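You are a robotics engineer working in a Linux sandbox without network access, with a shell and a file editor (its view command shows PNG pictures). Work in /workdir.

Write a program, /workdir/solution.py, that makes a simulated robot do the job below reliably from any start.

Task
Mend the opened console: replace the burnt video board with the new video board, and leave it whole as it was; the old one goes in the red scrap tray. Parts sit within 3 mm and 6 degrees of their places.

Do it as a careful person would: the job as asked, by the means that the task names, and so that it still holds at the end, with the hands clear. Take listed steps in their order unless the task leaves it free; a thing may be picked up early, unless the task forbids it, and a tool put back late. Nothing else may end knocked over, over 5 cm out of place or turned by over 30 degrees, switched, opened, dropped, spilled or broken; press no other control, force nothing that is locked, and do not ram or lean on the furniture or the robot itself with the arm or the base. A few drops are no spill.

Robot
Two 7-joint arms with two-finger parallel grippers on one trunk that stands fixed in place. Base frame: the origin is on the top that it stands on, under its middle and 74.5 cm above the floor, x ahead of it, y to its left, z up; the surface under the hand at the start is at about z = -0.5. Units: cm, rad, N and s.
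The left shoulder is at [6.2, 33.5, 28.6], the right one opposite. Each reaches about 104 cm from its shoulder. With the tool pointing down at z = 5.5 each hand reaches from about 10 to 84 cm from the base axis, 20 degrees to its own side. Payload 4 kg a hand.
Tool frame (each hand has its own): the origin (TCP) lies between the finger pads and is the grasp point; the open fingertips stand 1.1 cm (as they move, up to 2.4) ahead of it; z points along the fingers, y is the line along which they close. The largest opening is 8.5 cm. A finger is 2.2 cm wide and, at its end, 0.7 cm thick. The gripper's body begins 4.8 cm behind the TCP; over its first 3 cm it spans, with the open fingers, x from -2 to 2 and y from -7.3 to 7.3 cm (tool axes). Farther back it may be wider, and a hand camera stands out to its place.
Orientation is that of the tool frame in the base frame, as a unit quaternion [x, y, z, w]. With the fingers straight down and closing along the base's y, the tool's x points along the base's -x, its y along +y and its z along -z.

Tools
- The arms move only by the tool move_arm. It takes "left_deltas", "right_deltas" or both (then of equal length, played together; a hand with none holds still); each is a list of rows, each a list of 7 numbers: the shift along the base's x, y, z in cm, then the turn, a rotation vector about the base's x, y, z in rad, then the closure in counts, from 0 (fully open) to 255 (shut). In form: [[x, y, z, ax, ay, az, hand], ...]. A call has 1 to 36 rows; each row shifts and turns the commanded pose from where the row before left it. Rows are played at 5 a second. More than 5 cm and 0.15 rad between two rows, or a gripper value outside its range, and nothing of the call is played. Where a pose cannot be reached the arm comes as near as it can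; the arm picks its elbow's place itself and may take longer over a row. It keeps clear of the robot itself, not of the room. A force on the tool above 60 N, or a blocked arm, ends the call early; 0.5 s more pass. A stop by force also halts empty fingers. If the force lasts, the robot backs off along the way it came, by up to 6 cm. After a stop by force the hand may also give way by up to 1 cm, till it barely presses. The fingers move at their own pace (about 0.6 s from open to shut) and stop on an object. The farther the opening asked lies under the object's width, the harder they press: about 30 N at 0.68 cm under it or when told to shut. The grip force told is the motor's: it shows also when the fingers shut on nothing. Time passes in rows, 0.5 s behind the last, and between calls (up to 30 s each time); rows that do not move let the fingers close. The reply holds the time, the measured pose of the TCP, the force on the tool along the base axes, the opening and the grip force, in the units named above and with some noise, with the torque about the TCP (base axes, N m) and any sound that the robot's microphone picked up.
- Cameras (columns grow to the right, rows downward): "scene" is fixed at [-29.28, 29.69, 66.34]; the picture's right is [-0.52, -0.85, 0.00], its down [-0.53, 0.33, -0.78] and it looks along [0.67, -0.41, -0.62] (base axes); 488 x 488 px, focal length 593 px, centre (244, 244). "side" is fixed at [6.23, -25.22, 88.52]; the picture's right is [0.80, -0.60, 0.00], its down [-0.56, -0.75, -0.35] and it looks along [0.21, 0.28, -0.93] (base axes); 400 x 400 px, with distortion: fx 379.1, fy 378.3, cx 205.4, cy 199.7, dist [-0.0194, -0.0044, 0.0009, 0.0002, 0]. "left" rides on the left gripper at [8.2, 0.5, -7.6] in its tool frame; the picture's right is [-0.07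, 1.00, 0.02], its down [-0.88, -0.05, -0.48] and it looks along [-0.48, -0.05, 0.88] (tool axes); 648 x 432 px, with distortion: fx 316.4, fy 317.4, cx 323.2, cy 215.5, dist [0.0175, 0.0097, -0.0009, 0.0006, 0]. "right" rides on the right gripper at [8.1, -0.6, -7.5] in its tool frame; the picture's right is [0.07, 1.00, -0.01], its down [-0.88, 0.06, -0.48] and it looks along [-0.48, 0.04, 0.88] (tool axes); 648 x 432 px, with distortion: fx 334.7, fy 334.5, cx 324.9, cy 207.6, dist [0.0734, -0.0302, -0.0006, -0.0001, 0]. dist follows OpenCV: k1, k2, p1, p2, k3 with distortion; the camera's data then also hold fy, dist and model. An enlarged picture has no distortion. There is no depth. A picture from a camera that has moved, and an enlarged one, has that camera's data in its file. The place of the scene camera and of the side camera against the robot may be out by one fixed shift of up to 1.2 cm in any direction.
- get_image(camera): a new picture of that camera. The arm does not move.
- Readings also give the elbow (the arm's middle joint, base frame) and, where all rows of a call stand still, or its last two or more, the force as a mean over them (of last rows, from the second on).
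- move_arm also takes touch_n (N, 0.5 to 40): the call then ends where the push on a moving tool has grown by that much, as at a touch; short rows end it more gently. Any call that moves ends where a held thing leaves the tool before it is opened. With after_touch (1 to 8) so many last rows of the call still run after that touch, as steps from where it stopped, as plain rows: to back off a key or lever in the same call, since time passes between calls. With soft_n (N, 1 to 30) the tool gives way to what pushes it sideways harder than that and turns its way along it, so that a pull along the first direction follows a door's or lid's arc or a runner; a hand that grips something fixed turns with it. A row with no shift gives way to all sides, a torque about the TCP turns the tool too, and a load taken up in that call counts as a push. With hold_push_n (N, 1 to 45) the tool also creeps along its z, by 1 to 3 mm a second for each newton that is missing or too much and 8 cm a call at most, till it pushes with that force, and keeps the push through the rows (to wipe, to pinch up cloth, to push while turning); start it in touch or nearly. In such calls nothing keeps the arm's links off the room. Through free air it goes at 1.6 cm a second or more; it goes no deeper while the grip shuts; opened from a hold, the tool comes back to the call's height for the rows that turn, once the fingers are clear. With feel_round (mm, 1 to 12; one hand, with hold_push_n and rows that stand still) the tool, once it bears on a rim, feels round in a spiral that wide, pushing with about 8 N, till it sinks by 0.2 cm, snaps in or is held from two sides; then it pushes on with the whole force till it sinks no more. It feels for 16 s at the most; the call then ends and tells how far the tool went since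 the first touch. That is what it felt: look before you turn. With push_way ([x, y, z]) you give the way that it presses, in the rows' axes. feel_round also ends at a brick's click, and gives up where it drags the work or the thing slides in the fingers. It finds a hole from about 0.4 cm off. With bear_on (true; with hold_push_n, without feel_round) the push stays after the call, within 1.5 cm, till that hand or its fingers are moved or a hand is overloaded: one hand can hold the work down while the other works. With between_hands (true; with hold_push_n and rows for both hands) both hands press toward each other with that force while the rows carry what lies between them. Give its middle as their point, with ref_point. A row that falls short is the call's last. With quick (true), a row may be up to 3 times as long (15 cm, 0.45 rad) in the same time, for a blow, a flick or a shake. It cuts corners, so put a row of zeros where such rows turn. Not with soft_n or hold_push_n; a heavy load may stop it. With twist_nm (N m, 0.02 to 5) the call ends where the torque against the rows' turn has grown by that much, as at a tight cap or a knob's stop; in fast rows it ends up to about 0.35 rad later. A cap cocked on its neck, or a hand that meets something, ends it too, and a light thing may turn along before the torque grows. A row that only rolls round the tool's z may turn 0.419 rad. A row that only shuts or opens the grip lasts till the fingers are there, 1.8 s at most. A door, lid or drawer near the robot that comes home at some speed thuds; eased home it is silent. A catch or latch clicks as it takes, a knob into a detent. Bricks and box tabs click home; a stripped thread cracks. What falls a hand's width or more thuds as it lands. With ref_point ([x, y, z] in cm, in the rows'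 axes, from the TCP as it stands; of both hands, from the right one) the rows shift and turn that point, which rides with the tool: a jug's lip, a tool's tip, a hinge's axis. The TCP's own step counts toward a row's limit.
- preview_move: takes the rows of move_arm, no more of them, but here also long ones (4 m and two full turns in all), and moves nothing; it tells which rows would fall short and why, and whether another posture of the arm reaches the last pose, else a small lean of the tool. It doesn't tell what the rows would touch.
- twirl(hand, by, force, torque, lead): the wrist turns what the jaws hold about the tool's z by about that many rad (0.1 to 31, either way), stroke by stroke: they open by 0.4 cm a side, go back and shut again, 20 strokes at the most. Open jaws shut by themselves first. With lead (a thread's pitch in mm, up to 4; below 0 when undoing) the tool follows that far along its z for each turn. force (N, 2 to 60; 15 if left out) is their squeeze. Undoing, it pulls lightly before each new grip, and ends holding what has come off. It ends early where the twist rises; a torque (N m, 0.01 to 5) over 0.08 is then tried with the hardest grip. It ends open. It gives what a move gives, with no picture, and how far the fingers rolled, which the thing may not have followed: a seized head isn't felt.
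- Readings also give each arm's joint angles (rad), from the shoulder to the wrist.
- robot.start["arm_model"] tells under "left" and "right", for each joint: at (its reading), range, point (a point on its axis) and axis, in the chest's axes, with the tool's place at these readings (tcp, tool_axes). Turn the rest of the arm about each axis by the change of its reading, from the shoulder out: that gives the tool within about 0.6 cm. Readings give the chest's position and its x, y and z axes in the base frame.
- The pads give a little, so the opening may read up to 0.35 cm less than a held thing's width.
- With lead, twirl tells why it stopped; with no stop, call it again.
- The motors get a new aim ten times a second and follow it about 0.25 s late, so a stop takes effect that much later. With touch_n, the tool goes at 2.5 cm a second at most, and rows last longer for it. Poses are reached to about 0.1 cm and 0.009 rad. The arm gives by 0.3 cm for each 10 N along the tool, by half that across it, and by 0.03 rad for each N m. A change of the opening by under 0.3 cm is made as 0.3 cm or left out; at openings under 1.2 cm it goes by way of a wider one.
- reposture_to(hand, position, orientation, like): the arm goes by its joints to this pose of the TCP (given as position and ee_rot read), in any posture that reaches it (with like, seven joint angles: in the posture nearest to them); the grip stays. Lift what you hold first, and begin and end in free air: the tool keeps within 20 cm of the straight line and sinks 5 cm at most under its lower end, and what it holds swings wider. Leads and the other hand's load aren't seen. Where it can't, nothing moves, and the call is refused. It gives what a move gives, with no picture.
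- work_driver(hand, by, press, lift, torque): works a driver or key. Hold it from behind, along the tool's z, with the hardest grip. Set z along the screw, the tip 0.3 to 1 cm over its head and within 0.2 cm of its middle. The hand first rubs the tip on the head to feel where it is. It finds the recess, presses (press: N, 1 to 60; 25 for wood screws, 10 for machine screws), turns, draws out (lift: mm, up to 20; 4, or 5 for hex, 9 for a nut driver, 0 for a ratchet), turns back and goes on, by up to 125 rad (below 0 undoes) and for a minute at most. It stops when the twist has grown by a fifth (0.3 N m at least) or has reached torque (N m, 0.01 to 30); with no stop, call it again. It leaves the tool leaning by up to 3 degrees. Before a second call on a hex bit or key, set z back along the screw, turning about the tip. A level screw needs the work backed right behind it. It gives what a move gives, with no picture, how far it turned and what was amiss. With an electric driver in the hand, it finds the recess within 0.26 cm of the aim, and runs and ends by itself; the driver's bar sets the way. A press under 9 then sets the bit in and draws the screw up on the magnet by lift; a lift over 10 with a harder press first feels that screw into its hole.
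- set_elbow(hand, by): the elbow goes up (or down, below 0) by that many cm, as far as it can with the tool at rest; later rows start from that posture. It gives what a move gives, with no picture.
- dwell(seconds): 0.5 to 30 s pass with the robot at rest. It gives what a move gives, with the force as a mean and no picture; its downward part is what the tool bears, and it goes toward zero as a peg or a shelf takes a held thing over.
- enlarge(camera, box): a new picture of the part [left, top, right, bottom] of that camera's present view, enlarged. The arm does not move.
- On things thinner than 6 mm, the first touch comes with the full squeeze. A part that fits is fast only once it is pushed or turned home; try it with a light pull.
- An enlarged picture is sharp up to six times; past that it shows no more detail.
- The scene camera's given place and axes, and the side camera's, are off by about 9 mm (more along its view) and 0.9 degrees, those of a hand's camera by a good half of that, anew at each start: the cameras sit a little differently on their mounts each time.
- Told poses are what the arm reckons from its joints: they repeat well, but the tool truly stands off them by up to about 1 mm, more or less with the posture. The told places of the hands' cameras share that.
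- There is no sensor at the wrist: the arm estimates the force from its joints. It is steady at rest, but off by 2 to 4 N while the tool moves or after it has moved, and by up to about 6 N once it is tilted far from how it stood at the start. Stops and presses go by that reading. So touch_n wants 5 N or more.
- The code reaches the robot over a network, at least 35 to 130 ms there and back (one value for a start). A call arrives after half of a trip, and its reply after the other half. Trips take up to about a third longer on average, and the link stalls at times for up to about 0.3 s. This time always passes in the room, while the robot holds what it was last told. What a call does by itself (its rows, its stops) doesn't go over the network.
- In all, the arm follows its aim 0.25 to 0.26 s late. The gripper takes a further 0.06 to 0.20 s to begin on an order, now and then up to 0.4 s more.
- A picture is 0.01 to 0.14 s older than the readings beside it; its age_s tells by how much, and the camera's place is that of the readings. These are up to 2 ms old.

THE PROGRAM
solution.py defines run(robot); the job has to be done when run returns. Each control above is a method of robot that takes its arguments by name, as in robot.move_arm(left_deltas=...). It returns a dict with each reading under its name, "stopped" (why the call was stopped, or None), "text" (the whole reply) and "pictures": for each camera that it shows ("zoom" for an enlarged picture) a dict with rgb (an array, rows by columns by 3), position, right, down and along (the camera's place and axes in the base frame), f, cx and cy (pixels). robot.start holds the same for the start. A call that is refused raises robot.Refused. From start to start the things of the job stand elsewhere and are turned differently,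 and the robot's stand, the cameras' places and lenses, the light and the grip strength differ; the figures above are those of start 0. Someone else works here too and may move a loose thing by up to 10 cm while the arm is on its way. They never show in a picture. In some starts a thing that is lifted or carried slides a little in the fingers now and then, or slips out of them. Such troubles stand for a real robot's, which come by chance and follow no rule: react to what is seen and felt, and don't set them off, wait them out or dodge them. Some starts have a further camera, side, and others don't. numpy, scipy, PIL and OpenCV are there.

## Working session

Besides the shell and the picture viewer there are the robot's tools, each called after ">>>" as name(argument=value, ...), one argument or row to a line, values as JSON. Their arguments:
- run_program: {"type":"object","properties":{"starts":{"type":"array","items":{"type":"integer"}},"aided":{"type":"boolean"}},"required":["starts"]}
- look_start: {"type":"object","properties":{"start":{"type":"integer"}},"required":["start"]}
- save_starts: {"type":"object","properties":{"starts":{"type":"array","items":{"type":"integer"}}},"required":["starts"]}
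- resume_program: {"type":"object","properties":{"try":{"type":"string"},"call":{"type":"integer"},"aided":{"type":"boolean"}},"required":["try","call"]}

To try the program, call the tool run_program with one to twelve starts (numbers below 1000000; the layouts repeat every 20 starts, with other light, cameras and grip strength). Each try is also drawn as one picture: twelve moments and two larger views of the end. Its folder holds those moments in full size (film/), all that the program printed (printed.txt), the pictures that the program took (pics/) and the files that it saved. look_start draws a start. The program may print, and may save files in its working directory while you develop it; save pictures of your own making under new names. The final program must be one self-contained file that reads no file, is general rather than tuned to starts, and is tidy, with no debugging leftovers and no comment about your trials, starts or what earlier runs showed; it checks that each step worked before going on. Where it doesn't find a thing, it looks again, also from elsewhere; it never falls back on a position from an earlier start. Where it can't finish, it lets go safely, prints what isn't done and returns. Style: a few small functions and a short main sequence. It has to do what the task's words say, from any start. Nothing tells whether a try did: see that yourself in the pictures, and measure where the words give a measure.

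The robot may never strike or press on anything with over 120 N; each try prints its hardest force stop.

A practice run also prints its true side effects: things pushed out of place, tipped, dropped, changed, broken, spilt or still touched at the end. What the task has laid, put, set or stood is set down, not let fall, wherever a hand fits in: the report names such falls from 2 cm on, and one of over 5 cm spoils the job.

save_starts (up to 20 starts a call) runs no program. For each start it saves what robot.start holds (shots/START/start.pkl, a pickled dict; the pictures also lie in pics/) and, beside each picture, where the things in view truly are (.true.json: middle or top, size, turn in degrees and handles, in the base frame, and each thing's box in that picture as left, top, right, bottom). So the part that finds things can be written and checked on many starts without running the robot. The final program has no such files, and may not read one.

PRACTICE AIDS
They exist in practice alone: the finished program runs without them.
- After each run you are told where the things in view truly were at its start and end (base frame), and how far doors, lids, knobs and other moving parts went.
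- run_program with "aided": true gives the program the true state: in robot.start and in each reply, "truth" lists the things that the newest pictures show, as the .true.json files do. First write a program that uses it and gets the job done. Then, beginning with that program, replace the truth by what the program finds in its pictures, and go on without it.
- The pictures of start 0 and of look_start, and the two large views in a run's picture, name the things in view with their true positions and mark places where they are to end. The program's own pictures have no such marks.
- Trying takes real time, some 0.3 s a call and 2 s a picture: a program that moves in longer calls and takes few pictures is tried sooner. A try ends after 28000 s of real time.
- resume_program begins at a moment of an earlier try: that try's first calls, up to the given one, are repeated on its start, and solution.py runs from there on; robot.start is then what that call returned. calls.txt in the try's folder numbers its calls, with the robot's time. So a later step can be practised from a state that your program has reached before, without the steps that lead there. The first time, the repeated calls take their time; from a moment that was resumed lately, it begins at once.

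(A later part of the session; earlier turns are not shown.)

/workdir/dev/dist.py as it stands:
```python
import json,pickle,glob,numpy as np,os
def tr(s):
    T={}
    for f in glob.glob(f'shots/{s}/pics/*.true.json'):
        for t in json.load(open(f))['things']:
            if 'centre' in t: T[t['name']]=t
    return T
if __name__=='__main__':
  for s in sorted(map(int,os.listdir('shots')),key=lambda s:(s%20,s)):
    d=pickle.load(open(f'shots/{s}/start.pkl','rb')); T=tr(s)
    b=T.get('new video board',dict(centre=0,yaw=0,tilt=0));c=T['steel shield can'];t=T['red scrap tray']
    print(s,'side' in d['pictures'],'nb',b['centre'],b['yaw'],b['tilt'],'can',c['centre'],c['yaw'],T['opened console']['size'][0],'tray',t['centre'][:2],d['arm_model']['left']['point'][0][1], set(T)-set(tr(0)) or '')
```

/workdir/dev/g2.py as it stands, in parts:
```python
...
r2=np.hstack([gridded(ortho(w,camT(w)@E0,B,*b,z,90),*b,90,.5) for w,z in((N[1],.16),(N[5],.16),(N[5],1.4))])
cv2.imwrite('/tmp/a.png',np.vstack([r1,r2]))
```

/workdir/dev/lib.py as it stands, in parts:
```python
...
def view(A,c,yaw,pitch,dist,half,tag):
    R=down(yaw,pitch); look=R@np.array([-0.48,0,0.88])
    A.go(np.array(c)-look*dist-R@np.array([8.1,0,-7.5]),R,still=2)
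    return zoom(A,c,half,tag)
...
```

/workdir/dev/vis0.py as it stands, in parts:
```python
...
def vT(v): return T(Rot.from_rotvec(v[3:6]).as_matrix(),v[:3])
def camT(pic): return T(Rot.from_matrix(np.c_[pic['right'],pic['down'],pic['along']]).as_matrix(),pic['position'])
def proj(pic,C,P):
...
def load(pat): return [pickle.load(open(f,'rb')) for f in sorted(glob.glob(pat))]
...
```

```bash
cd /workdir && mkdir -p src && cat > src/a_geometry.py <<'E'
"""Replace the burnt video board of an opened console.

Lengths are in cm, poses are 4 x 4 matrices in the base frame. A part's frame lies in the middle
of its underside, with x along its length and the video port or window toward -y. The console's
frame is that of the seated shield can.
"""
from itertools import product

import cv2
import numpy as np
from numpy.linalg import inv, norm
from scipy.optimize import least_squares
from scipy.spatial import ConvexHull, cKDTree
from scipy.spatial.transform import Rotation

UP = np.array([0.0, 0.0, 1.0])


class Trouble(Exception):
    """A step did not work out."""


# ---------------------------------------------------------------- poses

def frame(position=(0, 0, 0), rotvec=(0, 0, 0)):
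    pose = np.eye(4)
    pose[:3, :3] = cv2.Rodrigues(np.array(rotvec, float))[0]
    pose[:3, 3] = position
    return pose


def shift(x=0.0, y=0.0, z=0.0):
    return frame((x, y, z))


def turn(x=0.0, y=0.0, z=0.0):
    return frame(rotvec=(x, y, z))


def place(pose, points):
    return np.asarray(points, float) @ pose[:3, :3].T + pose[:3, 3]


def unit(vectors):
    return vectors / (norm(vectors, axis=-1, keepdims=True) + 1e-12)


def heading(pose):
    return np.arctan2(pose[1, 0], pose[0, 0])


def level(position, yaw):
    return frame(position, (0, 0, yaw))


def raised(pose, height):
    """The pose, lifted to that height if it is lower."""
    return shift(z=max(0.0, height - pose[2, 3])) @ pose


def difference(start, end):
    """Shift and rotation vector that lead from one pose to another."""
    rotation = Rotation.from_matrix(end[:3, :3] @ start[:3, :3].T)
    return end[:3, 3] - start[:3, 3], rotation.as_rotvec()


def close(one, other, cm, rad):
    way, rotvec = difference(one, other)
    return norm(way) <= cm and norm(rotvec) <= rad


def circle(count):
    return np.linspace(-np.pi, np.pi, count, endpoint=False)


def square_grid(pose, cells, cell):
    """Points of the pose's x-y plane, so many cells to each side of its origin."""
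    x, y = np.meshgrid(*[np.arange(-cells, cells + 1) * cell] * 2)
    return place(pose, np.stack([x, y, 0 * x], -1))


# ---------------------------------------------------------------- shapes

class Shape:
    """A thing made of boxes (colour, x range, y range, z range, edge radius) and round holes."""

    def __init__(self, boxes, holes=(), scale=1.0):
        self.boxes, self.holes, self.scale = boxes, holes, scale
        self.colours = [box[0] for box in boxes]
        self.low, self.high = scale * np.array([box[1:4] for box in boxes]).transpose(2, 0, 1)
        self.middle = (self.low.min(0) + self.high.max(0)) / 2
        self.radius = norm(self.high.max(0) - self.middle)
        self.corners = np.array([corner for low, high in zip(self.low, self.high)
                                 for corner in product(*zip(low, high))])

    def scaled(self, scale):
        return Shape(self.boxes, self.holes, scale)

    def resting(self, attitude, spot):
        """The pose in which the thing, so turned, lies on a level top with its middle over spot."""
        rotation = attitude[:3, :3]
        pose = attitude.copy()
        pose[:3, 3] = spot - rotation @ self.middle
        pose[2, 3] = spot[2] - (self.corners @ rotation[2]).min()
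        return pose

    def first_hit(self, pose, eye, points):
        """For rays from the eye to the points: the box met first (-1: none), and at what share."""
        back = inv(pose)
        start = place(back, eye)
        rate = (1 / (place(back, points) - start + 1e-9)).T
        first, index = np.full(rate.shape[1:], np.inf), np.full(rate.shape[1:], -1)
        for number, (low, high) in enumerate(zip(self.low - start, self.high - start)):
            slabs = [(r * a, r * b) for r, a, b in zip(rate, low, high)]
            enter = np.maximum.reduce([np.minimum(*slab) for slab in slabs])
            leave = np.minimum.reduce([np.maximum(*slab) for slab in slabs])
            met = (enter < leave) & (leave > 0) & (enter < first)
            first[met], index[met] = enter[met], number
        return index.T, first.T

    def edges(self, eye, spacing=0.09):
        """Points and tangents of the edges that face an eye, all in the thing's own frame."""
        points, tangents = [], []
        for box, low, high in zip(self.boxes, self.low, self.high):
            radius = box[4] * self.scale
            ends = np.array([low + radius, high - radius])
            for axis, i, j in product(range(3), (0, 1), (0, 1)):
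                a, b = (axis + 1) % 3, (axis + 2) % 3
                outward = np.zeros(3)
                outward[[a, b]] = 2 * i - 1, 2 * j - 1
                along = np.arange(ends[0, axis] + spacing, ends[1, axis] - spacing / 2, spacing)
                line = np.zeros((len(along), 3))
                line[:, axis], line[:, a], line[:, b] = along, ends[i, a], ends[j, b]
                seen = [(eye[a] - ends[i, a]) * outward[a], (eye[b] - ends[j, b]) * outward[b]]
                if min(seen) < 0 < max(seen):
                    side = unit(np.cross(np.eye(3)[axis], eye - line))
                    points.append(line + radius * side * np.sign(side @ outward)[:, None])
                    tangents.append(np.tile(np.eye(3)[axis], (len(line), 1)))
        ring = np.c_[np.cos(circle(28)), np.sin(circle(28)), np.zeros(28)]
        for x, y, radius, depth in self.scale * np.reshape(self.holes, (-1, 4)):
            upper = (ring @ (eye - (x, y, 0)) > 0) == (eye[2] > 0)
            points.append((x, y, 0) + radius * ring + np.outer(upper * depth, UP))
            tangents.append(np.cross(UP, ring))
        return np.concatenate(points), np.concatenate(tangents)


def video_board(card_colour, block_colour):
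    return Shape([(card_colour, (-2.2, 2.2), (-1.5, 1.5), (0, 0.16), 0),
                  (block_colour, (-1.6, 1.6), (-0.2, 1.2), (0.16, 1.4), 0.08),
                  ("grey", (-0.82, 0.82), (-1.4, -0.44), (0.16, 0.76), 0)],
                 holes=[(-1.7, -0.8, 0.21, 0.16), (1.7, -0.8, 0.21, 0.16)])


NEW_BOARD = video_board("blue", "cream")
BURNT_BOARD = video_board("charred", "stained")
CAN = Shape([("grey", (-2.7, 2.7), (-2.1, 2.1), (0, 2.1), 0.08)])
CAN_VENTS = np.array([(0.6 * i, 0.6 * j, 2.1) for j in range(-2, 3) for i in range(-3, 4)])
SOCKET = Shape([("grey", (-2, 2), (-1.3, 1.3), (0, 0.3), 0.03),
                ("grey", (-1.86, -1.54), (-0.96, -0.64), (0.15, 0.95), 0.15),
                ("grey", (1.54, 1.86), (-0.96, -0.64), (0.15, 0.95), 0.15)])
CONSOLE = Shape([("green", (-17.1, 7.1), (-2.7, 14.5), (-0.1, 0.0), 0),
                 ("grey", (-17.5, 7.5), (-3.1, 14.9), (-1.7, -0.05), 0),
                 ("grey", (-16.2, -7.0), (-1.8, 8.2), (0, 0.3), 0),
                 ("grey", (-16.3, -5.7), (10.0, 13.8), (0, 2.6), 0),
                 ("yellow", (-13.6, -8.4), (10.6, 13.1), (2.5, 2.65), 0),
                 ("grey", (0.0, 5.0), (7.8, 12.8), (0, 3.2), 0),
                 ("grey", (-2.4, 2.4), (-1.8, 1.8), (0, 1.5), 0)])
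TRAY = Shape([("red", (-5.5, 5.5), (-4.5, 4.5), (0, 2.4), 0)])
SOCKET_TOP = 0.3
CASE_DEPTH = 1.7


E
cat > src/b_vision.py <<'E'
# ---------------------------------------------------------------- pictures

def ramp(values, zero, one):
    return np.clip((values - zero) / (one - zero), 0, 1)


def likeness(rgb):
    """How much each pixel looks like each named colour, from 0 to 1."""
    red, green, blue = np.log(rgb.astype(np.float32) + 8).transpose(2, 0, 1)
    cool, bluish = green - red, blue - green
    light = green - np.median(green)
    plain = ramp(abs(cool), 0.25, 0.13)
    colours = {
        "mat": ramp(cool, 0.12, 0.2) * ramp(bluish, -0.26, -0.18) * ramp(bluish, 0.26, 0.18),
        "green": ramp(cool, 0.1, 0.3) * ramp(bluish, -0.12, -0.27),
        "blue": ramp(bluish - 0.25 * cool, 0.04, 0.2) * ramp(cool, -0.3, -0.15),
        "red": ramp(cool, -0.4, -0.6) * ramp(bluish - 0.5 * cool, -0.05, 0.1),
        "yellow": ramp(bluish, -0.65, -0.9) * ramp(abs(cool + 0.1), 0.35, 0.25),
        "brown": ramp(cool, -0.2, -0.35) * ramp(bluish - 0.5 * cool, 0.05, -0.05),
        "grey": plain * ramp(abs(bluish + 0.05), 0.35, 0.2),
        "cream": plain * ramp(abs(bluish + 0.2), 0.3, 0.15) * ramp(light, -0.9, -0.4),
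    }
    burnt = np.maximum(colours["brown"], 0.7 * plain * ramp(light, -0.3, -0.7))
    colours["charred"] = np.maximum(burnt, colours["blue"])
    colours["stained"] = np.maximum(burnt, colours["cream"])
    return colours


class Picture:
    """A picture freed of distortion, with the pose of its camera."""

    def __init__(self, data):
        self.rgb = np.ascontiguousarray(data["rgb"], np.uint8)
        self.focal = np.array([data["f"], data.get("fy", data["f"])])
        self.centre = np.array([data["cx"], data["cy"]]) - 0.5
        axes = Rotation.from_matrix(np.c_[data["right"], data["down"], data["along"]])
        self.pose = frame(data["position"], axes.as_rotvec())
        self.fingers = None
        if data.get("dist") is not None:
            lens = np.r_[np.c_[np.diag(self.focal), self.centre], [UP]]
            self.rgb = cv2.undistort(self.rgb, lens, np.array(data["dist"], float))

    @property
    def eye(self):
        return self.pose[:3, 3]

    def project(self, points):
        seen = place(inv(self.pose), points)
        return seen[..., :2] / np.maximum(seen[..., 2:], 0.01) * self.focal + self.centre

    def pixels_per_cm(self, point):
        return self.focal[0] / max(place(inv(self.pose), point)[2], 1.0)

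    def sample(self, pixels, blur=0.6):
        smooth = cv2.GaussianBlur(self.rgb.astype(np.float32), (0, 0), blur)
        return cv2.remap(smooth, pixels.astype(np.float32), None, cv2.INTER_LINEAR,
                         borderMode=cv2.BORDER_REPLICATE)

    def shows(self, points):
        """Which points lie within the picture and not behind the hand's own fingers."""
        pixels = self.project(points)
        shown = ((pixels > 3) & (pixels < np.array(self.rgb.shape[1::-1]) - 4)).all(-1)
        if self.fingers:
            shape, pose = self.fingers
            shown &= shape.first_hit(pose, self.eye, points)[1] > 1
        return shown

    def colours_at(self, grid):
        """Colour likeness at a grid of points, and which of them are in view."""
        cell = norm(grid[0, 1] - grid[0, 0]) * self.pixels_per_cm(grid.mean((0, 1)))
        return likeness(self.sample(self.project(grid), np.clip(cell / 3, 0.5, 3))), self.shows(grid)


# ---------------------------------------------------------------- finding things

def patches(picture, colour, height):
    """Patches of one colour on a level plane as (area, points), the largest first."""
    cell = 0.4
    grid = square_grid(shift(40, 0, height), 160, cell)
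    colours, shown = picture.colours_at(grid)
    mask = ((colours[colour] > 0.5) & shown).astype(np.uint8)
    if colour == "mat":
        mask = cv2.morphologyEx(mask, cv2.MORPH_OPEN, np.ones((5, 5)))
    else:
        mask = cv2.morphologyEx(mask, cv2.MORPH_CLOSE, np.ones((5, 5)))
    _, labels, stats, _ = cv2.connectedComponentsWithStats(mask)
    areas = stats[:, cv2.CC_STAT_AREA] * cell ** 2
    return [(areas[i], grid[labels == i]) for i in 1 + np.argsort(-areas[1:])[:6]]


def match_colours(shape, picture, spot, reach, attitudes):
    """Slide the thing, in each attitude, round a spot: (score, pose) pairs, the best first."""
    cells = 24
    cell = 1.1 * shape.radius / cells
    slide = int(reach / cell) + 1
    grid = square_grid(frame(spot + UP * (shape.middle[2] - shape.low[:, 2].min())),
                       cells + slide, cell)
    colours, shown = picture.colours_at(grid)
    votes = {name: ((2 * colours[name] - 0.8) * shown).astype(np.float32) for name in shape.colours}
    footprint = np.prod(np.ptp(shape.corners, axis=0)[:2]) / cell ** 2
    found = []
    for attitude in attitudes:
        pose = shape.resting(attitude, spot)
        boxes = shape.first_hit(pose, picture.eye, grid[slide:-slide, slide:-slide])[0]
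        names = np.array(shape.colours + [""])[boxes]
        scores = sum(cv2.matchTemplate(vote, (names == name).astype(np.float32), cv2.TM_CCORR)
                     for name, vote in votes.items())
        _, best, _, (column, row) = cv2.minMaxLoc(scores)
        found.append((best / footprint, shift((column - slide) * cell, (row - slide) * cell) @ pose))
    return sorted(found, key=lambda pair: -pair[0])


def nearest_edges(shape, picture, pose, reach):
    """Visible edge points of the thing, their normals in the picture and the edges found there."""
    points, tangents = shape.edges(place(inv(pose), picture.eye))
    world = place(pose, points)
    seen = picture.shows(world) & (shape.first_hit(pose, picture.eye, world)[1] > 0.985)
    points, tangents = points[seen], tangents[seen]
    if len(points) < 30:
        raise Trouble("too little of the part is in view")
    pixels = picture.project(world[seen])
    along = unit(picture.project(place(pose, points + 0.01 * tangents)) - pixels)
    normals = along[:, ::-1] * (1, -1)
    density = picture.pixels_per_cm(pose[:3, 3])
    steps = np.arange(-int(reach * density) - 3, int(reach * density) + 4)
    across = pixels[:, None] + steps[:, None] * normals[:, None]
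    strips = np.concatenate([across + k * 0.02 * density * along[:, None] for k in (-1, 0, 1)])
    profile = np.log(picture.sample(strips, 0.8) + 40).reshape(3, *across.shape[:2], 3).mean(0)
    slope = norm(profile[:, 2:] - profile[:, :-2], axis=2)
    before, here, after = slope[:, :-2], slope[:, 1:-1], slope[:, 2:]
    steps = steps[2:-2]
    merit = np.sqrt(here) * np.exp(-(steps / (reach * density)) ** 2)
    best = np.arange(len(points)), (merit * (here >= before) * (here >= after)).argmax(1)
    bend = np.maximum(2 * here[best] - before[best] - after[best], 1e-6)
    offsets = steps[best[1]] + np.clip((after[best] - before[best]) / bend / 2, -1, 1)
    return points, normals / density, pixels + offsets[:, None] * normals, here[best] > 0.07


def fit_edges(shape, picture, guess, play=(1, 1, 1, 0.3, 0.3, 0.3), reach=0.25):
    """Fit the thing's edges to the picture: (share of the edges that agree, pose).

    play tells how far the guess may be off along and about the thing's own axes.
    """
    change = np.zeros(6)

    def posed(values):
        return guess @ frame(values[:3], values[3:])

    for span in np.geomspace(reach, 0.05, 7):
        points, normals, targets, clear = nearest_edges(shape, picture, posed(change), span)

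        def gaps(values):
            return ((picture.project(place(posed(values), points)) - targets) * normals).sum(1)

        slopes = np.array([gaps(change + 1e-4 * step) - gaps(change) for step in np.eye(6)]).T / 1e-4
        stiffness = np.diag((2 * span / np.array(play)) ** 2)
        for _ in range(4):
            gap = gaps(change)
            weighted = slopes.T * clear / (1 + (3 * gap / span) ** 2)
            change -= np.linalg.solve(weighted @ slopes + stiffness,
                                      weighted @ gap + stiffness @ change)
    return np.mean(clear & (abs(gaps(change)) < 0.025)), posed(change)


def dark_spots(picture, size):
    """Middles of the round dark spots that are about that many pixels wide."""
    grey = cv2.GaussianBlur(picture.rgb.mean(2).astype(np.float32), (0, 0), max(0.6, size / 10))
    window = np.ones((int(size * 1.5) | 1,) * 2, np.uint8)
    ground = cv2.morphologyEx(grey, cv2.MORPH_CLOSE, window)
    dark = (ground - grey) / (ground + 8)
    mask = (dark > 0.12) & (dark > 0.5 * cv2.dilate(dark, window))
    _, _, stats, middles = cv2.connectedComponentsWithStats(mask.astype(np.uint8))
    wide, tall, area = stats[:, 2:].T
    return middles[(area > 0.2 * size ** 2) & (area > 0.5 * wide * tall)
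                   & (np.maximum(wide, tall) < 1.8 * size)]


def find_vents(picture, near):
    """The grid of vents on the can's top: (points of CAN_VENTS, their pixels), or None."""
    spots = dark_spots(picture, 0.2 * picture.pixels_per_cm(near))
    if len(spots) < 32:
        return None
    tree, grid = cKDTree(spots), np.round(CAN_VENTS[:, :2] / 0.6)
    for middle, neighbours in zip(spots, tree.query(spots, 5)[1]):
        for a, b in product(spots[neighbours[1:]] - middle, repeat=2):
            if a[1] * b[0] - a[0] * b[1] < 0.7 * norm(a) * norm(b):
                continue
            expected = middle + grid @ (a, b)
            for ring, needed in ((1, 8), (2, 21), (3, 32)):
                gaps, index = tree.query(expected)
                used = (gaps < 0.25 * min(norm(a), norm(b))) & (abs(grid).max(1) <= ring)
                if used.sum() < needed:
                    break
                warp = cv2.findHomography(grid[used], spots[index[used]])[0]
                expected = cv2.perspectiveTransform(grid[None], warp)[0]
            else:
                return CAN_VENTS[used], spots[index[used]]
    return None


def vents_like(picture, guess):
    """The vents, numbered the way round that is nearest to the guessed pose of the can."""
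    found = find_vents(picture, place(guess, CAN_VENTS.mean(0)))
    if found is None:
        raise Trouble("the shield can is not where it was expected")
    points, pixels = found
    expected = picture.project(place(guess, points))
    if ((expected - expected.mean(0)) * pixels).sum() < 0:
        points = points * (-1, -1, 1)
    return points, pixels


def fit_vents(picture, guess, scale):
    """The pose of the can from one picture."""
    points, pixels = vents_like(picture, guess)
    fit = least_squares(lambda v: (picture.project(place(guess @ frame(v[:3], v[3:]), points * scale))
                                   - pixels).ravel(), np.zeros(6))
    return guess @ frame(fit.x[:3], fit.x[3:])


def fit_camera(views, guess):
    """From several views of the level can: the camera's error on its mount, can pose and scale."""
    def gaps(v):
        error, can = frame(v[:3], v[3:6]), level(v[6:9], v[9])
        result = [v[:3] / 3, v[3:6] / 0.05]
        for picture, points, pixels in views:
            as_told = picture.pose @ inv(error) @ inv(picture.pose) @ can
            gap = picture.project(place(as_told, points * v[10])) - pixels
            result.append((gap - 0.97 * gap.mean(0)).ravel())  # a whole view shares the arm's error
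        return np.concatenate(result)

    fit = least_squares(gaps, np.r_[np.zeros(6), guess[:3, 3], heading(guess), 1.0])
    if np.std(fit.fun) > 0.3 or norm(fit.x[:3]) > 2:
        raise Trouble("the views of the shield can disagree")
    return frame(fit.x[:3], fit.x[3:6]), level(fit.x[6:9], fit.x[9]), fit.x[10]


E
cat > dev/common.py <<'E'
import sys,glob,pickle,time,os,json
sys.path.insert(0,'/workdir/dev')
exec(''.join(open(f).read() for f in sorted(glob.glob('/workdir/src/[a-z]_*.py'))))
np.set_printoptions(suppress=True,linewidth=170,precision=3)
from dist import tr
def TT(s):
    T=tr(s%20); T.update(tr(s)); return T
def draw(pic,shape,pose,col=(255,0,255),im=None):
    im=pic.rgb[...,::-1].copy() if im is None else im
    p,_=shape.edges(place(inv(pose),pic.eye)); w=place(pose,p); ok=pic.shows(w)&(shape.first_hit(pose,pic.eye,w)[1]>.985)
    for u in pic.project(w[ok]): cv2.circle(im,tuple(np.round(u*16).astype(int)),16,col,-1,cv2.LINE_AA,4)
    return im
def sheet(ims,cols,out='/tmp/a.png',size=(648,432)):
    ims=[cv2.resize(i,size,interpolation=cv2.INTER_AREA) for i in ims]; ims+=[0*ims[0]]*(-len(ims)%cols)
    cv2.imwrite(out,np.vstack([np.hstack(ims[i:i+cols]) for i in range(0,len(ims),cols)]))
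def ps(p): return '[%.2f %.2f %.2f] yaw %.1f tilt %.1f'%(*p[:3,3],np.degrees(heading(p)),np.degrees(np.arccos(min(1,p[2,2]))))
E
cat > dev/t1.py <<'E'
exec(open('/workdir/dev/common.py').read())
R={}
t0=time.time()
for s in range(60):
    d=pickle.load(open(f'shots/{s}/start.pkl','rb'));T=TT(s)
    for cam in('scene','side'):
        pic=Picture(d['pictures'][cam])
        for name,shape,col,h,amin,reach,n in(('steel shield can',CONSOLE,'green',2,25,9,48),('red scrap tray',TRAY,'red',1.5,15,4,24),('new video board',NEW_BOARD,'blue',.6,1,2,12)):
            c=[match_colours(shape,pic,np.r_[P.mean(0)[:2],.4],reach,[turn(z=a) for a in circle(n)])[0] for a,P in patches(pic,col,h)[:3] if a>amin]
            if not c: print(s,cam,name,'none'); continue
            c.sort(key=lambda x:-x[0]); sc,p=c[0]; e=norm(p[:2,3]-T[name]['centre'][:2]); ey=(np.degrees(heading(p))-T[name]['yaw']+180)%360-180
            R.setdefault((name,cam),[]).append((sc,c[1][0] if len(c)>1 else 0,e,abs(ey)))
            if e>3.5 or (shape is CONSOLE and abs(ey)>8): print(s,cam,name,np.round([sc,e,ey],2))
for k,v in R.items(): print(k); print(np.percentile(v,[0,5,50,95,100],axis=0).T)
print(time.time()-t0)
E
python3 dev/t1.py
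```

```text
0 scene steel shield can [  0.63  25.41 -75.  ]
0 scene new video board [   1.33   48.94 -161.  ]
0 side new video board [  0.2   59.79 -71.  ]
1 scene new video board [  1.16  44.62 105.  ]
2 scene red scrap tray [  -0.62    5.3  -113.  ]
5 scene steel shield can [ 0.76  4.06 -1.5 ]
5 scene red scrap tray [   1.28    3.78 -178.  ]
5 scene new video board [   0.93   52.42 -109.  ]
5 side new video board [   0.8    41.31 -109.  ]
6 scene steel shield can [ 0.79 58.83 59.  ]
6 scene new video board [ 1.36 59.64 94.  ]
7 scene steel shield can [ 0.79 63.22 94.  ]
7 scene new video board [   1.23   54.82 -104.  ]
7 side new video board [   0.72   32.16 -104.  ]
8 side steel shield can [ 0.22 25.02 11.  ]
8 side new video board none
9 scene new video board [  0.99  39.16 149.  ]
10 scene new video board [ 1.25 61.71 29.  ]
11 scene new video board [   1.11   60.82 -126.  ]
11 side new video board none
12 scene red scrap tray [  1.01   3.91 173.  ]
13 side steel shield can none
16 scene new video board [  1.13  62.03 -65.  ]
16 side new video board [   0.83   38.44 -155.  ]
17 scene new video board [ 1.14 48.04 50.  ]
18 scene steel shield can [ 0.74 52.86  2.  ]
18 scene new video board [   1.21   55.93 -159.  ]
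18 side new video board none
19 side new video board [   0.8    35.55 -167.  ]
20 scene steel shield can [  0.86  63.32 -15.  ]
20 scene new video board [   0.97   65.25 -131.  ]
20 side new video board none
21 scene steel shield can [ 0.53 21.83 12.  ]
21 scene red scrap tray [  1.19   4.09 176.  ]
21 scene new video board [ 0.68  3.58 15.  ]
22 scene new video board [ 1.03 49.53 -1.  ]
25 side new video board [   0.82   41.73 -109.  ]
27 scene red scrap tray [  0.25   4.57 168.  ]
27 side new video board [  0.63  32.39 -44.  ]
28 scene steel shield can [ 0.41 30.26 11.  ]
28 scene new video board [  1.08  40.68 -81.  ]
28 side new video board [  0.3   55.75 -21.  ]
29 scene new video board [  1.17  39.86 119.  ]
29 side steel shield can [ 0.17 32.5  21.5 ]
30 scene new video board [ 1.15 52.31 -1.  ]
34 scene red scrap tray [   0.88    3.84 -163.  ]
36 scene steel shield can [ 0.71 52.17 -3.  ]
36 scene new video board [   1.1    50.28 -155.  ]
36 side red scrap tray none
37 scene steel shield can [   0.54   35.62 -174.  ]
37 scene new video board [  1.07  52.09 -70.  ]
38 scene steel shield can [ 0.7  29.82  2.  ]
38 scene new video board [   1.49   70.46 -159.  ]
38 side new video board [  0.82  37.51 171.  ]
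39 scene new video board [   1.05   45.22 -167.  ]
40 scene new video board [   1.03   43.09 -161.  ]
41 side steel shield can [ 0.3   3.04 12.  ]
42 scene steel shield can [ 0.8  54.75 -2.  ]
43 scene new video board [   0.53   42.49 -146.  ]
44 scene steel shield can [   0.54   13.83 -177.  ]
44 side steel shield can [  0.75  42.46 -72.  ]
46 side steel shield can [ 0.59  3.61 -1.  ]
46 side new video board [ 0.99 39.75 94.  ]
47 scene steel shield can [  0.84  66.85 -86.  ]
47 scene new video board [   1.14   55.82 -104.  ]
48 scene steel shield can [  0.54  34.59 -64.  ]
48 side new video board [  0.7   37.52 -81.  ]
49 scene new video board [  1.11  46.07 119.  ]
49 side red scrap tray none
50 scene steel shield can [0.68 3.72 0.  ]
50 scene red scrap tray [  1.35   4.11 175.  ]
50 scene new video board [ 1.19  3.51 -1.  ]
51 scene steel shield can [ 0.69  4.28 -1.  ]
51 scene new video board [   1.1    52.07 -156.  ]
53 scene steel shield can [ 0.71 51.06 -2.  ]
53 scene new video board [  1.01  49.55 116.  ]
54 scene new video board [ 1.2 60.  65. ]
56 side new video board [   0.84   36.05 -155.  ]
57 scene new video board [  0.82  46.55 -40.  ]
57 side steel shield can [  0.25  30.23 -84.  ]
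57 side new video board [  0.52  56.22 110.  ]
58 side new video board [  0.77  35.88 171.  ]
('steel shield can', 'scene')
[[  0.403   0.508   0.687   0.807   0.858]
 [  0.      0.269   0.503   0.71    0.808]
 [  0.182   0.481   2.243  59.05   66.854]
 [  0.      0.      2.     86.4   177.   ]]
('red scrap tray', 'scene')
[[ -0.618   0.873   1.221   1.471   1.614]
 [  0.      0.      0.      0.      0.   ]
 [  0.106   0.434   1.695   4.09    5.295]
 [  0.      0.95  172.5   178.1   180.   ]]
('new video board', 'scene')
[[  0.531   0.71    1.035   1.256   1.491]
 [ -0.049   0.      0.799   1.206   1.366]
 [  0.086   0.356   3.354  61.727  70.458]
 [  0.      1.     13.    159.1   167.   ]]
('steel shield can', 'side')
[[ 0.166  0.272  0.642  0.78   0.808]
 [ 0.     0.     0.317  0.427  0.674]
 [ 0.316  0.442  1.335 25.538 42.464]
 [ 0.     0.     2.    12.95  84.   ]]
('red scrap tray', 'side')
[[  0.062   0.588   1.092   1.263   1.369]
 [  0.      0.      0.      0.      0.   ]
 [  0.134   0.41    1.08    2.347   2.73 ]
 [  0.      1.    173.    178.3   180.   ]]
('new video board', 'side')
[[  0.197   0.347   0.797   0.985   1.003]
 [ -0.027   0.      0.621   0.877   0.933]
 [  0.152   0.415   1.12   45.231  59.789]
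 [  0.      1.      7.    158.    171.   ]]
35.35608744621277
```

```bash
cd /workdir && cat > dev/t2.py <<'E'
exec(open('/workdir/dev/common.py').read())
E=frame([-0.1768,0.1157,-0.0376],[0.0013,-0.0034,-0.0052]); s=.9355
def P(pat,E=E):
    out=[]
    for f in sorted(glob.glob(pat)):
        p=Picture(pickle.load(open(f,'rb'))['pictures']['zoom']); p.pose=p.pose@E; out.append(p)
    return out
if __name__=='__main__':
  g=level([17.4,-9.8,.2],-1.3)
  e,c,sc=fit_camera([(p,*vents_like(p,g)) for p in P('runs/009_start0/*_can.pkl',np.eye(4))],g); print(e[:3,3],ps(c),sc)
  for p in P('runs/009_start0/*_can.pkl'): print(ps(fit_vents(p,g,s)))
  ims=[]
  B=NEW_BOARD.scaled(s)
  for p in P('runs/009_start0/*_new.pkl')+P('runs/002_start0/1*_zoom.pkl'):
    t=time.time(); m=match_colours(B,p,np.array([34.5,-19,.2]),2,[turn(z=a) for a in circle(36)]); t1=time.time()
    q,pose=fit_edges(B,p,m[0][1]); print(round(m[0][0],2),ps(m[0][1]),round(q,2),ps(pose),round(t1-t,2),round(time.time()-t1,2)); ims.append(draw(p,B,pose))
  S=SOCKET.scaled(s)
  for p in P('runs/009_start0/*_socket.pkl'):
    q,pose=fit_edges(S,p,level([24.7,-7.9,1.8],-1.29)); print(round(q,2),ps(pose)); ims.append(draw(p,S,pose))
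  sheet([ims[i] for i in(0,3,5,10)],2)
E
python3 dev/t2.py
```

```text
[-0.179  0.118 -0.035] [17.37 -9.72 0.25] yaw -75.3 tilt 0.0 0.9353012934510889
[17.37 -9.72 0.27] yaw -75.3 tilt 0.3
[17.36 -9.73 0.25] yaw -75.3 tilt 0.2
[17.38 -9.71 0.26] yaw -75.3 tilt 0.1
[17.35 -9.71 0.24] yaw -75.3 tilt 0.1
1.03 [34.15 -19.35 0.20] yaw 40.0 tilt 0.0 0.9 [34.06 -19.35 0.27] yaw 40.6 tilt 0.4 0.06 0.04
0.91 [34.03 -19.35 0.20] yaw 40.0 tilt 0.0 0.87 [34.05 -19.37 0.28] yaw 40.5 tilt 0.3 0.06 0.04
0.92 [34.03 -19.47 0.20] yaw 40.0 tilt 0.0 0.88 [34.07 -19.37 0.26] yaw 40.3 tilt 0.5 0.06 0.04
0.86 [34.03 -19.47 0.20] yaw 40.0 tilt 0.0 0.77 [34.04 -19.44 0.29] yaw 40.6 tilt 1.7 0.06 0.04
1.0 [33.91 -19.35 0.20] yaw 40.0 tilt 0.0 0.93 [34.06 -19.41 0.25] yaw 40.5 tilt 0.7 0.06 0.04
1.29 [34.03 -19.35 0.20] yaw 40.0 tilt 0.0 0.92 [34.05 -19.44 0.26] yaw 40.4 tilt 0.8 0.06 0.04
0.99 [34.15 -19.35 0.20] yaw 40.0 tilt 0.0 0.88 [34.03 -19.37 0.27] yaw 40.6 tilt 0.1 0.06 0.04
0.94 [34.03 -19.35 0.20] yaw 40.0 tilt 0.0 0.92 [34.04 -19.37 0.30] yaw 40.4 tilt 0.2 0.06 0.04
0.97 [34.15 -19.35 0.20] yaw 40.0 tilt 0.0 0.89 [34.06 -19.33 0.29] yaw 40.2 tilt 0.6 0.06 0.04
1.05 [34.15 -19.47 0.20] yaw 40.0 tilt 0.0 0.61 [34.15 -19.46 0.25] yaw 40.3 tilt 5.2 0.06 0.03
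0.92 [24.68 -7.73 1.76] yaw -75.1 tilt 5.4
0.9 [24.61 -7.81 1.73] yaw -75.2 tilt 1.1
0.97 [24.70 -7.94 1.82] yaw -74.8 tilt 3.4
0.95 [24.69 -7.73 1.83] yaw -75.0 tilt 5.9
```

View /tmp/a.png

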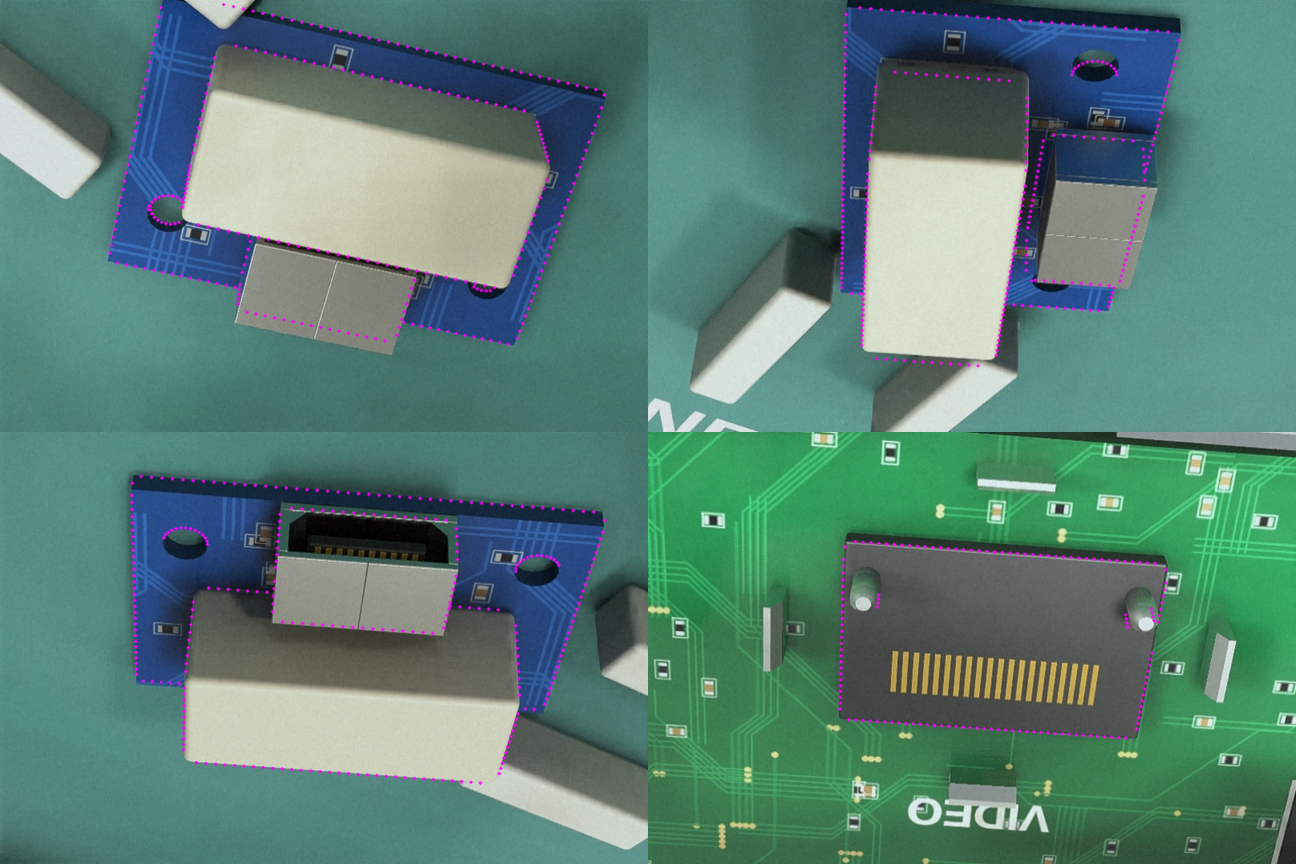

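```bash
cd /workdir && ls . src dev && cat src/a_geometry.py
```

```text
.:
dev
pics
runs
shots
solution.py
src
start0

dev:
col.py
common.py
dist.py
e1.py
e2.py
e3.py
e4.py
e5.py
g1.py
g2.py
lib.py
mont.py
t1.py
t2.py
top.py
vis0.py

src:
a_geometry.py
b_vision.py
"""Replace the burnt video board of an opened console.

Lengths are in cm, poses are 4 x 4 matrices in the base frame. A part's frame lies in the middle
of its underside, with x along its length and the video port or window toward -y. The console's
frame is that of the seated shield can.
"""
from itertools import product

import cv2
import numpy as np
from numpy.linalg import inv, norm
from scipy.optimize import least_squares
from scipy.spatial import ConvexHull, cKDTree
from scipy.spatial.transform import Rotation

UP = np.array([0.0, 0.0, 1.0])


class Trouble(Exception):
    """A step did not work out."""


# ---------------------------------------------------------------- poses

def frame(position=(0, 0, 0), rotvec=(0, 0, 0)):
    pose = np.eye(4)
    pose[:3, :3] = cv2.Rodrigues(np.array(rotvec, float))[0]
    pose[:3, 3] = position
    return pose


def shift(x=0.0, y=0.0, z=0.0):
    return frame((x, y, z))


def turn(x=0.0, y=0.0, z=0.0):
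    return frame(rotvec=(x, y, z))


def place(pose, points):
    return np.asarray(points, float) @ pose[:3, :3].T + pose[:3, 3]


def unit(vectors):
    return vectors / (norm(vectors, axis=-1, keepdims=True) + 1e-12)


def heading(pose):
    return np.arctan2(pose[1, 0], pose[0, 0])


def level(position, yaw):
    return frame(position, (0, 0, yaw))


def raised(pose, height):
    """The pose, lifted to that height if it is lower."""
    return shift(z=max(0.0, height - pose[2, 3])) @ pose


def difference(start, end):
    """Shift and rotation vector that lead from one pose to another."""
    rotation = Rotation.from_matrix(end[:3, :3] @ start[:3, :3].T)
    return end[:3, 3] - start[:3, 3], rotation.as_rotvec()


def close(one, other, cm, rad):
    way, rotvec = difference(one, other)
    return norm(way) <= cm and norm(rotvec) <= rad


def circle(count):
    return np.linspace(-np.pi, np.pi, count, endpoint=False)


def square_grid(pose, cells, cell):
    """Points of the pose's x-y plane, so many cells to each side of its origin."""
    x, y = np.meshgrid(*[np.arange(-cells, cells + 1) * cell] * 2)
    return place(pose, np.stack([x, y, 0 * x], -1))


# ---------------------------------------------------------------- shapes

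class Shape:
    """A thing made of boxes (colour, x range, y range, z range, edge radius) and round holes."""

    def __init__(self, boxes, holes=(), scale=1.0):
        self.boxes, self.holes, self.scale = boxes, holes, scale
        self.colours = [box[0] for box in boxes]
        self.low, self.high = scale * np.array([box[1:4] for box in boxes]).transpose(2, 0, 1)
        self.middle = (self.low.min(0) + self.high.max(0)) / 2
        self.radius = norm(self.high.max(0) - self.middle)
        self.corners = np.array([corner for low, high in zip(self.low, self.high)
                                 for corner in product(*zip(low, high))])

    def scaled(self, scale):
        return Shape(self.boxes, self.holes, scale)

    def resting(self, attitude, spot):
        """The pose in which the thing, so turned, lies on a level top with its middle over spot."""
        rotation = attitude[:3, :3]
        pose = attitude.copy()
        pose[:3, 3] = spot - rotation @ self.middle
        pose[2, 3] = spot[2] - (self.corners @ rotation[2]).min()
        return pose

    def first_hit(self, pose, eye, points):
        """For rays from the eye to the points: the box met first (-1: none), and at what share."""
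        back = inv(pose)
        start = place(back, eye)
        rate = (1 / (place(back, points) - start + 1e-9)).T
        first, index = np.full(rate.shape[1:], np.inf), np.full(rate.shape[1:], -1)
        for number, (low, high) in enumerate(zip(self.low - start, self.high - start)):
            slabs = [(r * a, r * b) for r, a, b in zip(rate, low, high)]
            enter = np.maximum.reduce([np.minimum(*slab) for slab in slabs])
            leave = np.minimum.reduce([np.maximum(*slab) for slab in slabs])
            met = (enter < leave) & (leave > 0) & (enter < first)
            first[met], index[met] = enter[met], number
        return index.T, first.T

    def edges(self, eye, spacing=0.09):
        """Points and tangents of the edges that face an eye, all in the thing's own frame."""
        points, tangents = [], []
        for box, low, high in zip(self.boxes, self.low, self.high):
            radius = box[4] * self.scale
            ends = np.array([low + radius, high - radius])
            for axis, i, j in product(range(3), (0, 1), (0, 1)):
                a, b = (axis + 1) % 3, (axis + 2) % 3
                outward = np.zeros(3)
                outward[[a, b]] = 2 * i - 1, 2 * j - 1
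                along = np.arange(ends[0, axis] + spacing, ends[1, axis] - spacing / 2, spacing)
                line = np.zeros((len(along), 3))
                line[:, axis], line[:, a], line[:, b] = along, ends[i, a], ends[j, b]
                seen = [(eye[a] - ends[i, a]) * outward[a], (eye[b] - ends[j, b]) * outward[b]]
                if min(seen) < 0 < max(seen):
                    side = unit(np.cross(np.eye(3)[axis], eye - line))
                    points.append(line + radius * side * np.sign(side @ outward)[:, None])
                    tangents.append(np.tile(np.eye(3)[axis], (len(line), 1)))
        ring = np.c_[np.cos(circle(28)), np.sin(circle(28)), np.zeros(28)]
        for x, y, radius, depth in self.scale * np.reshape(self.holes, (-1, 4)):
            upper = (ring @ (eye - (x, y, 0)) > 0) == (eye[2] > 0)
            points.append((x, y, 0) + radius * ring + np.outer(upper * depth, UP))
            tangents.append(np.cross(UP, ring))
        return np.concatenate(points), np.concatenate(tangents)


def video_board(card_colour, block_colour):
    return Shape([(card_colour, (-2.2, 2.2), (-1.5, 1.5), (0, 0.16), 0),
                  (block_colour, (-1.6, 1.6), (-0.2, 1.2), (0.16, 1.4), 0.08),
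                  ("grey", (-0.82, 0.82), (-1.4, -0.44), (0.16, 0.76), 0)],
                 holes=[(-1.7, -0.8, 0.21, 0.16), (1.7, -0.8, 0.21, 0.16)])


NEW_BOARD = video_board("blue", "cream")
BURNT_BOARD = video_board("charred", "stained")
CAN = Shape([("grey", (-2.7, 2.7), (-2.1, 2.1), (0, 2.1), 0.08)])
CAN_VENTS = np.array([(0.6 * i, 0.6 * j, 2.1) for j in range(-2, 3) for i in range(-3, 4)])
SOCKET = Shape([("grey", (-2, 2), (-1.3, 1.3), (0, 0.3), 0.03),
                ("grey", (-1.86, -1.54), (-0.96, -0.64), (0.15, 0.95), 0.15),
                ("grey", (1.54, 1.86), (-0.96, -0.64), (0.15, 0.95), 0.15)])
CONSOLE = Shape([("green", (-17.1, 7.1), (-2.7, 14.5), (-0.1, 0.0), 0),
                 ("grey", (-17.5, 7.5), (-3.1, 14.9), (-1.7, -0.05), 0),
                 ("grey", (-16.2, -7.0), (-1.8, 8.2), (0, 0.3), 0),
                 ("grey", (-16.3, -5.7), (10.0, 13.8), (0, 2.6), 0),
                 ("yellow", (-13.6, -8.4), (10.6, 13.1), (2.5, 2.65), 0),
                 ("grey", (0.0, 5.0), (7.8, 12.8), (0, 3.2), 0),
                 ("grey", (-2.4, 2.4), (-1.8, 1.8), (0, 1.5), 0)])
TRAY = Shape([("red", (-5.5, 5.5), (-4.5, 4.5), (0, 2.4), 0)])
SOCKET_TOP = 0.3
CASE_DEPTH = 1.7
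```

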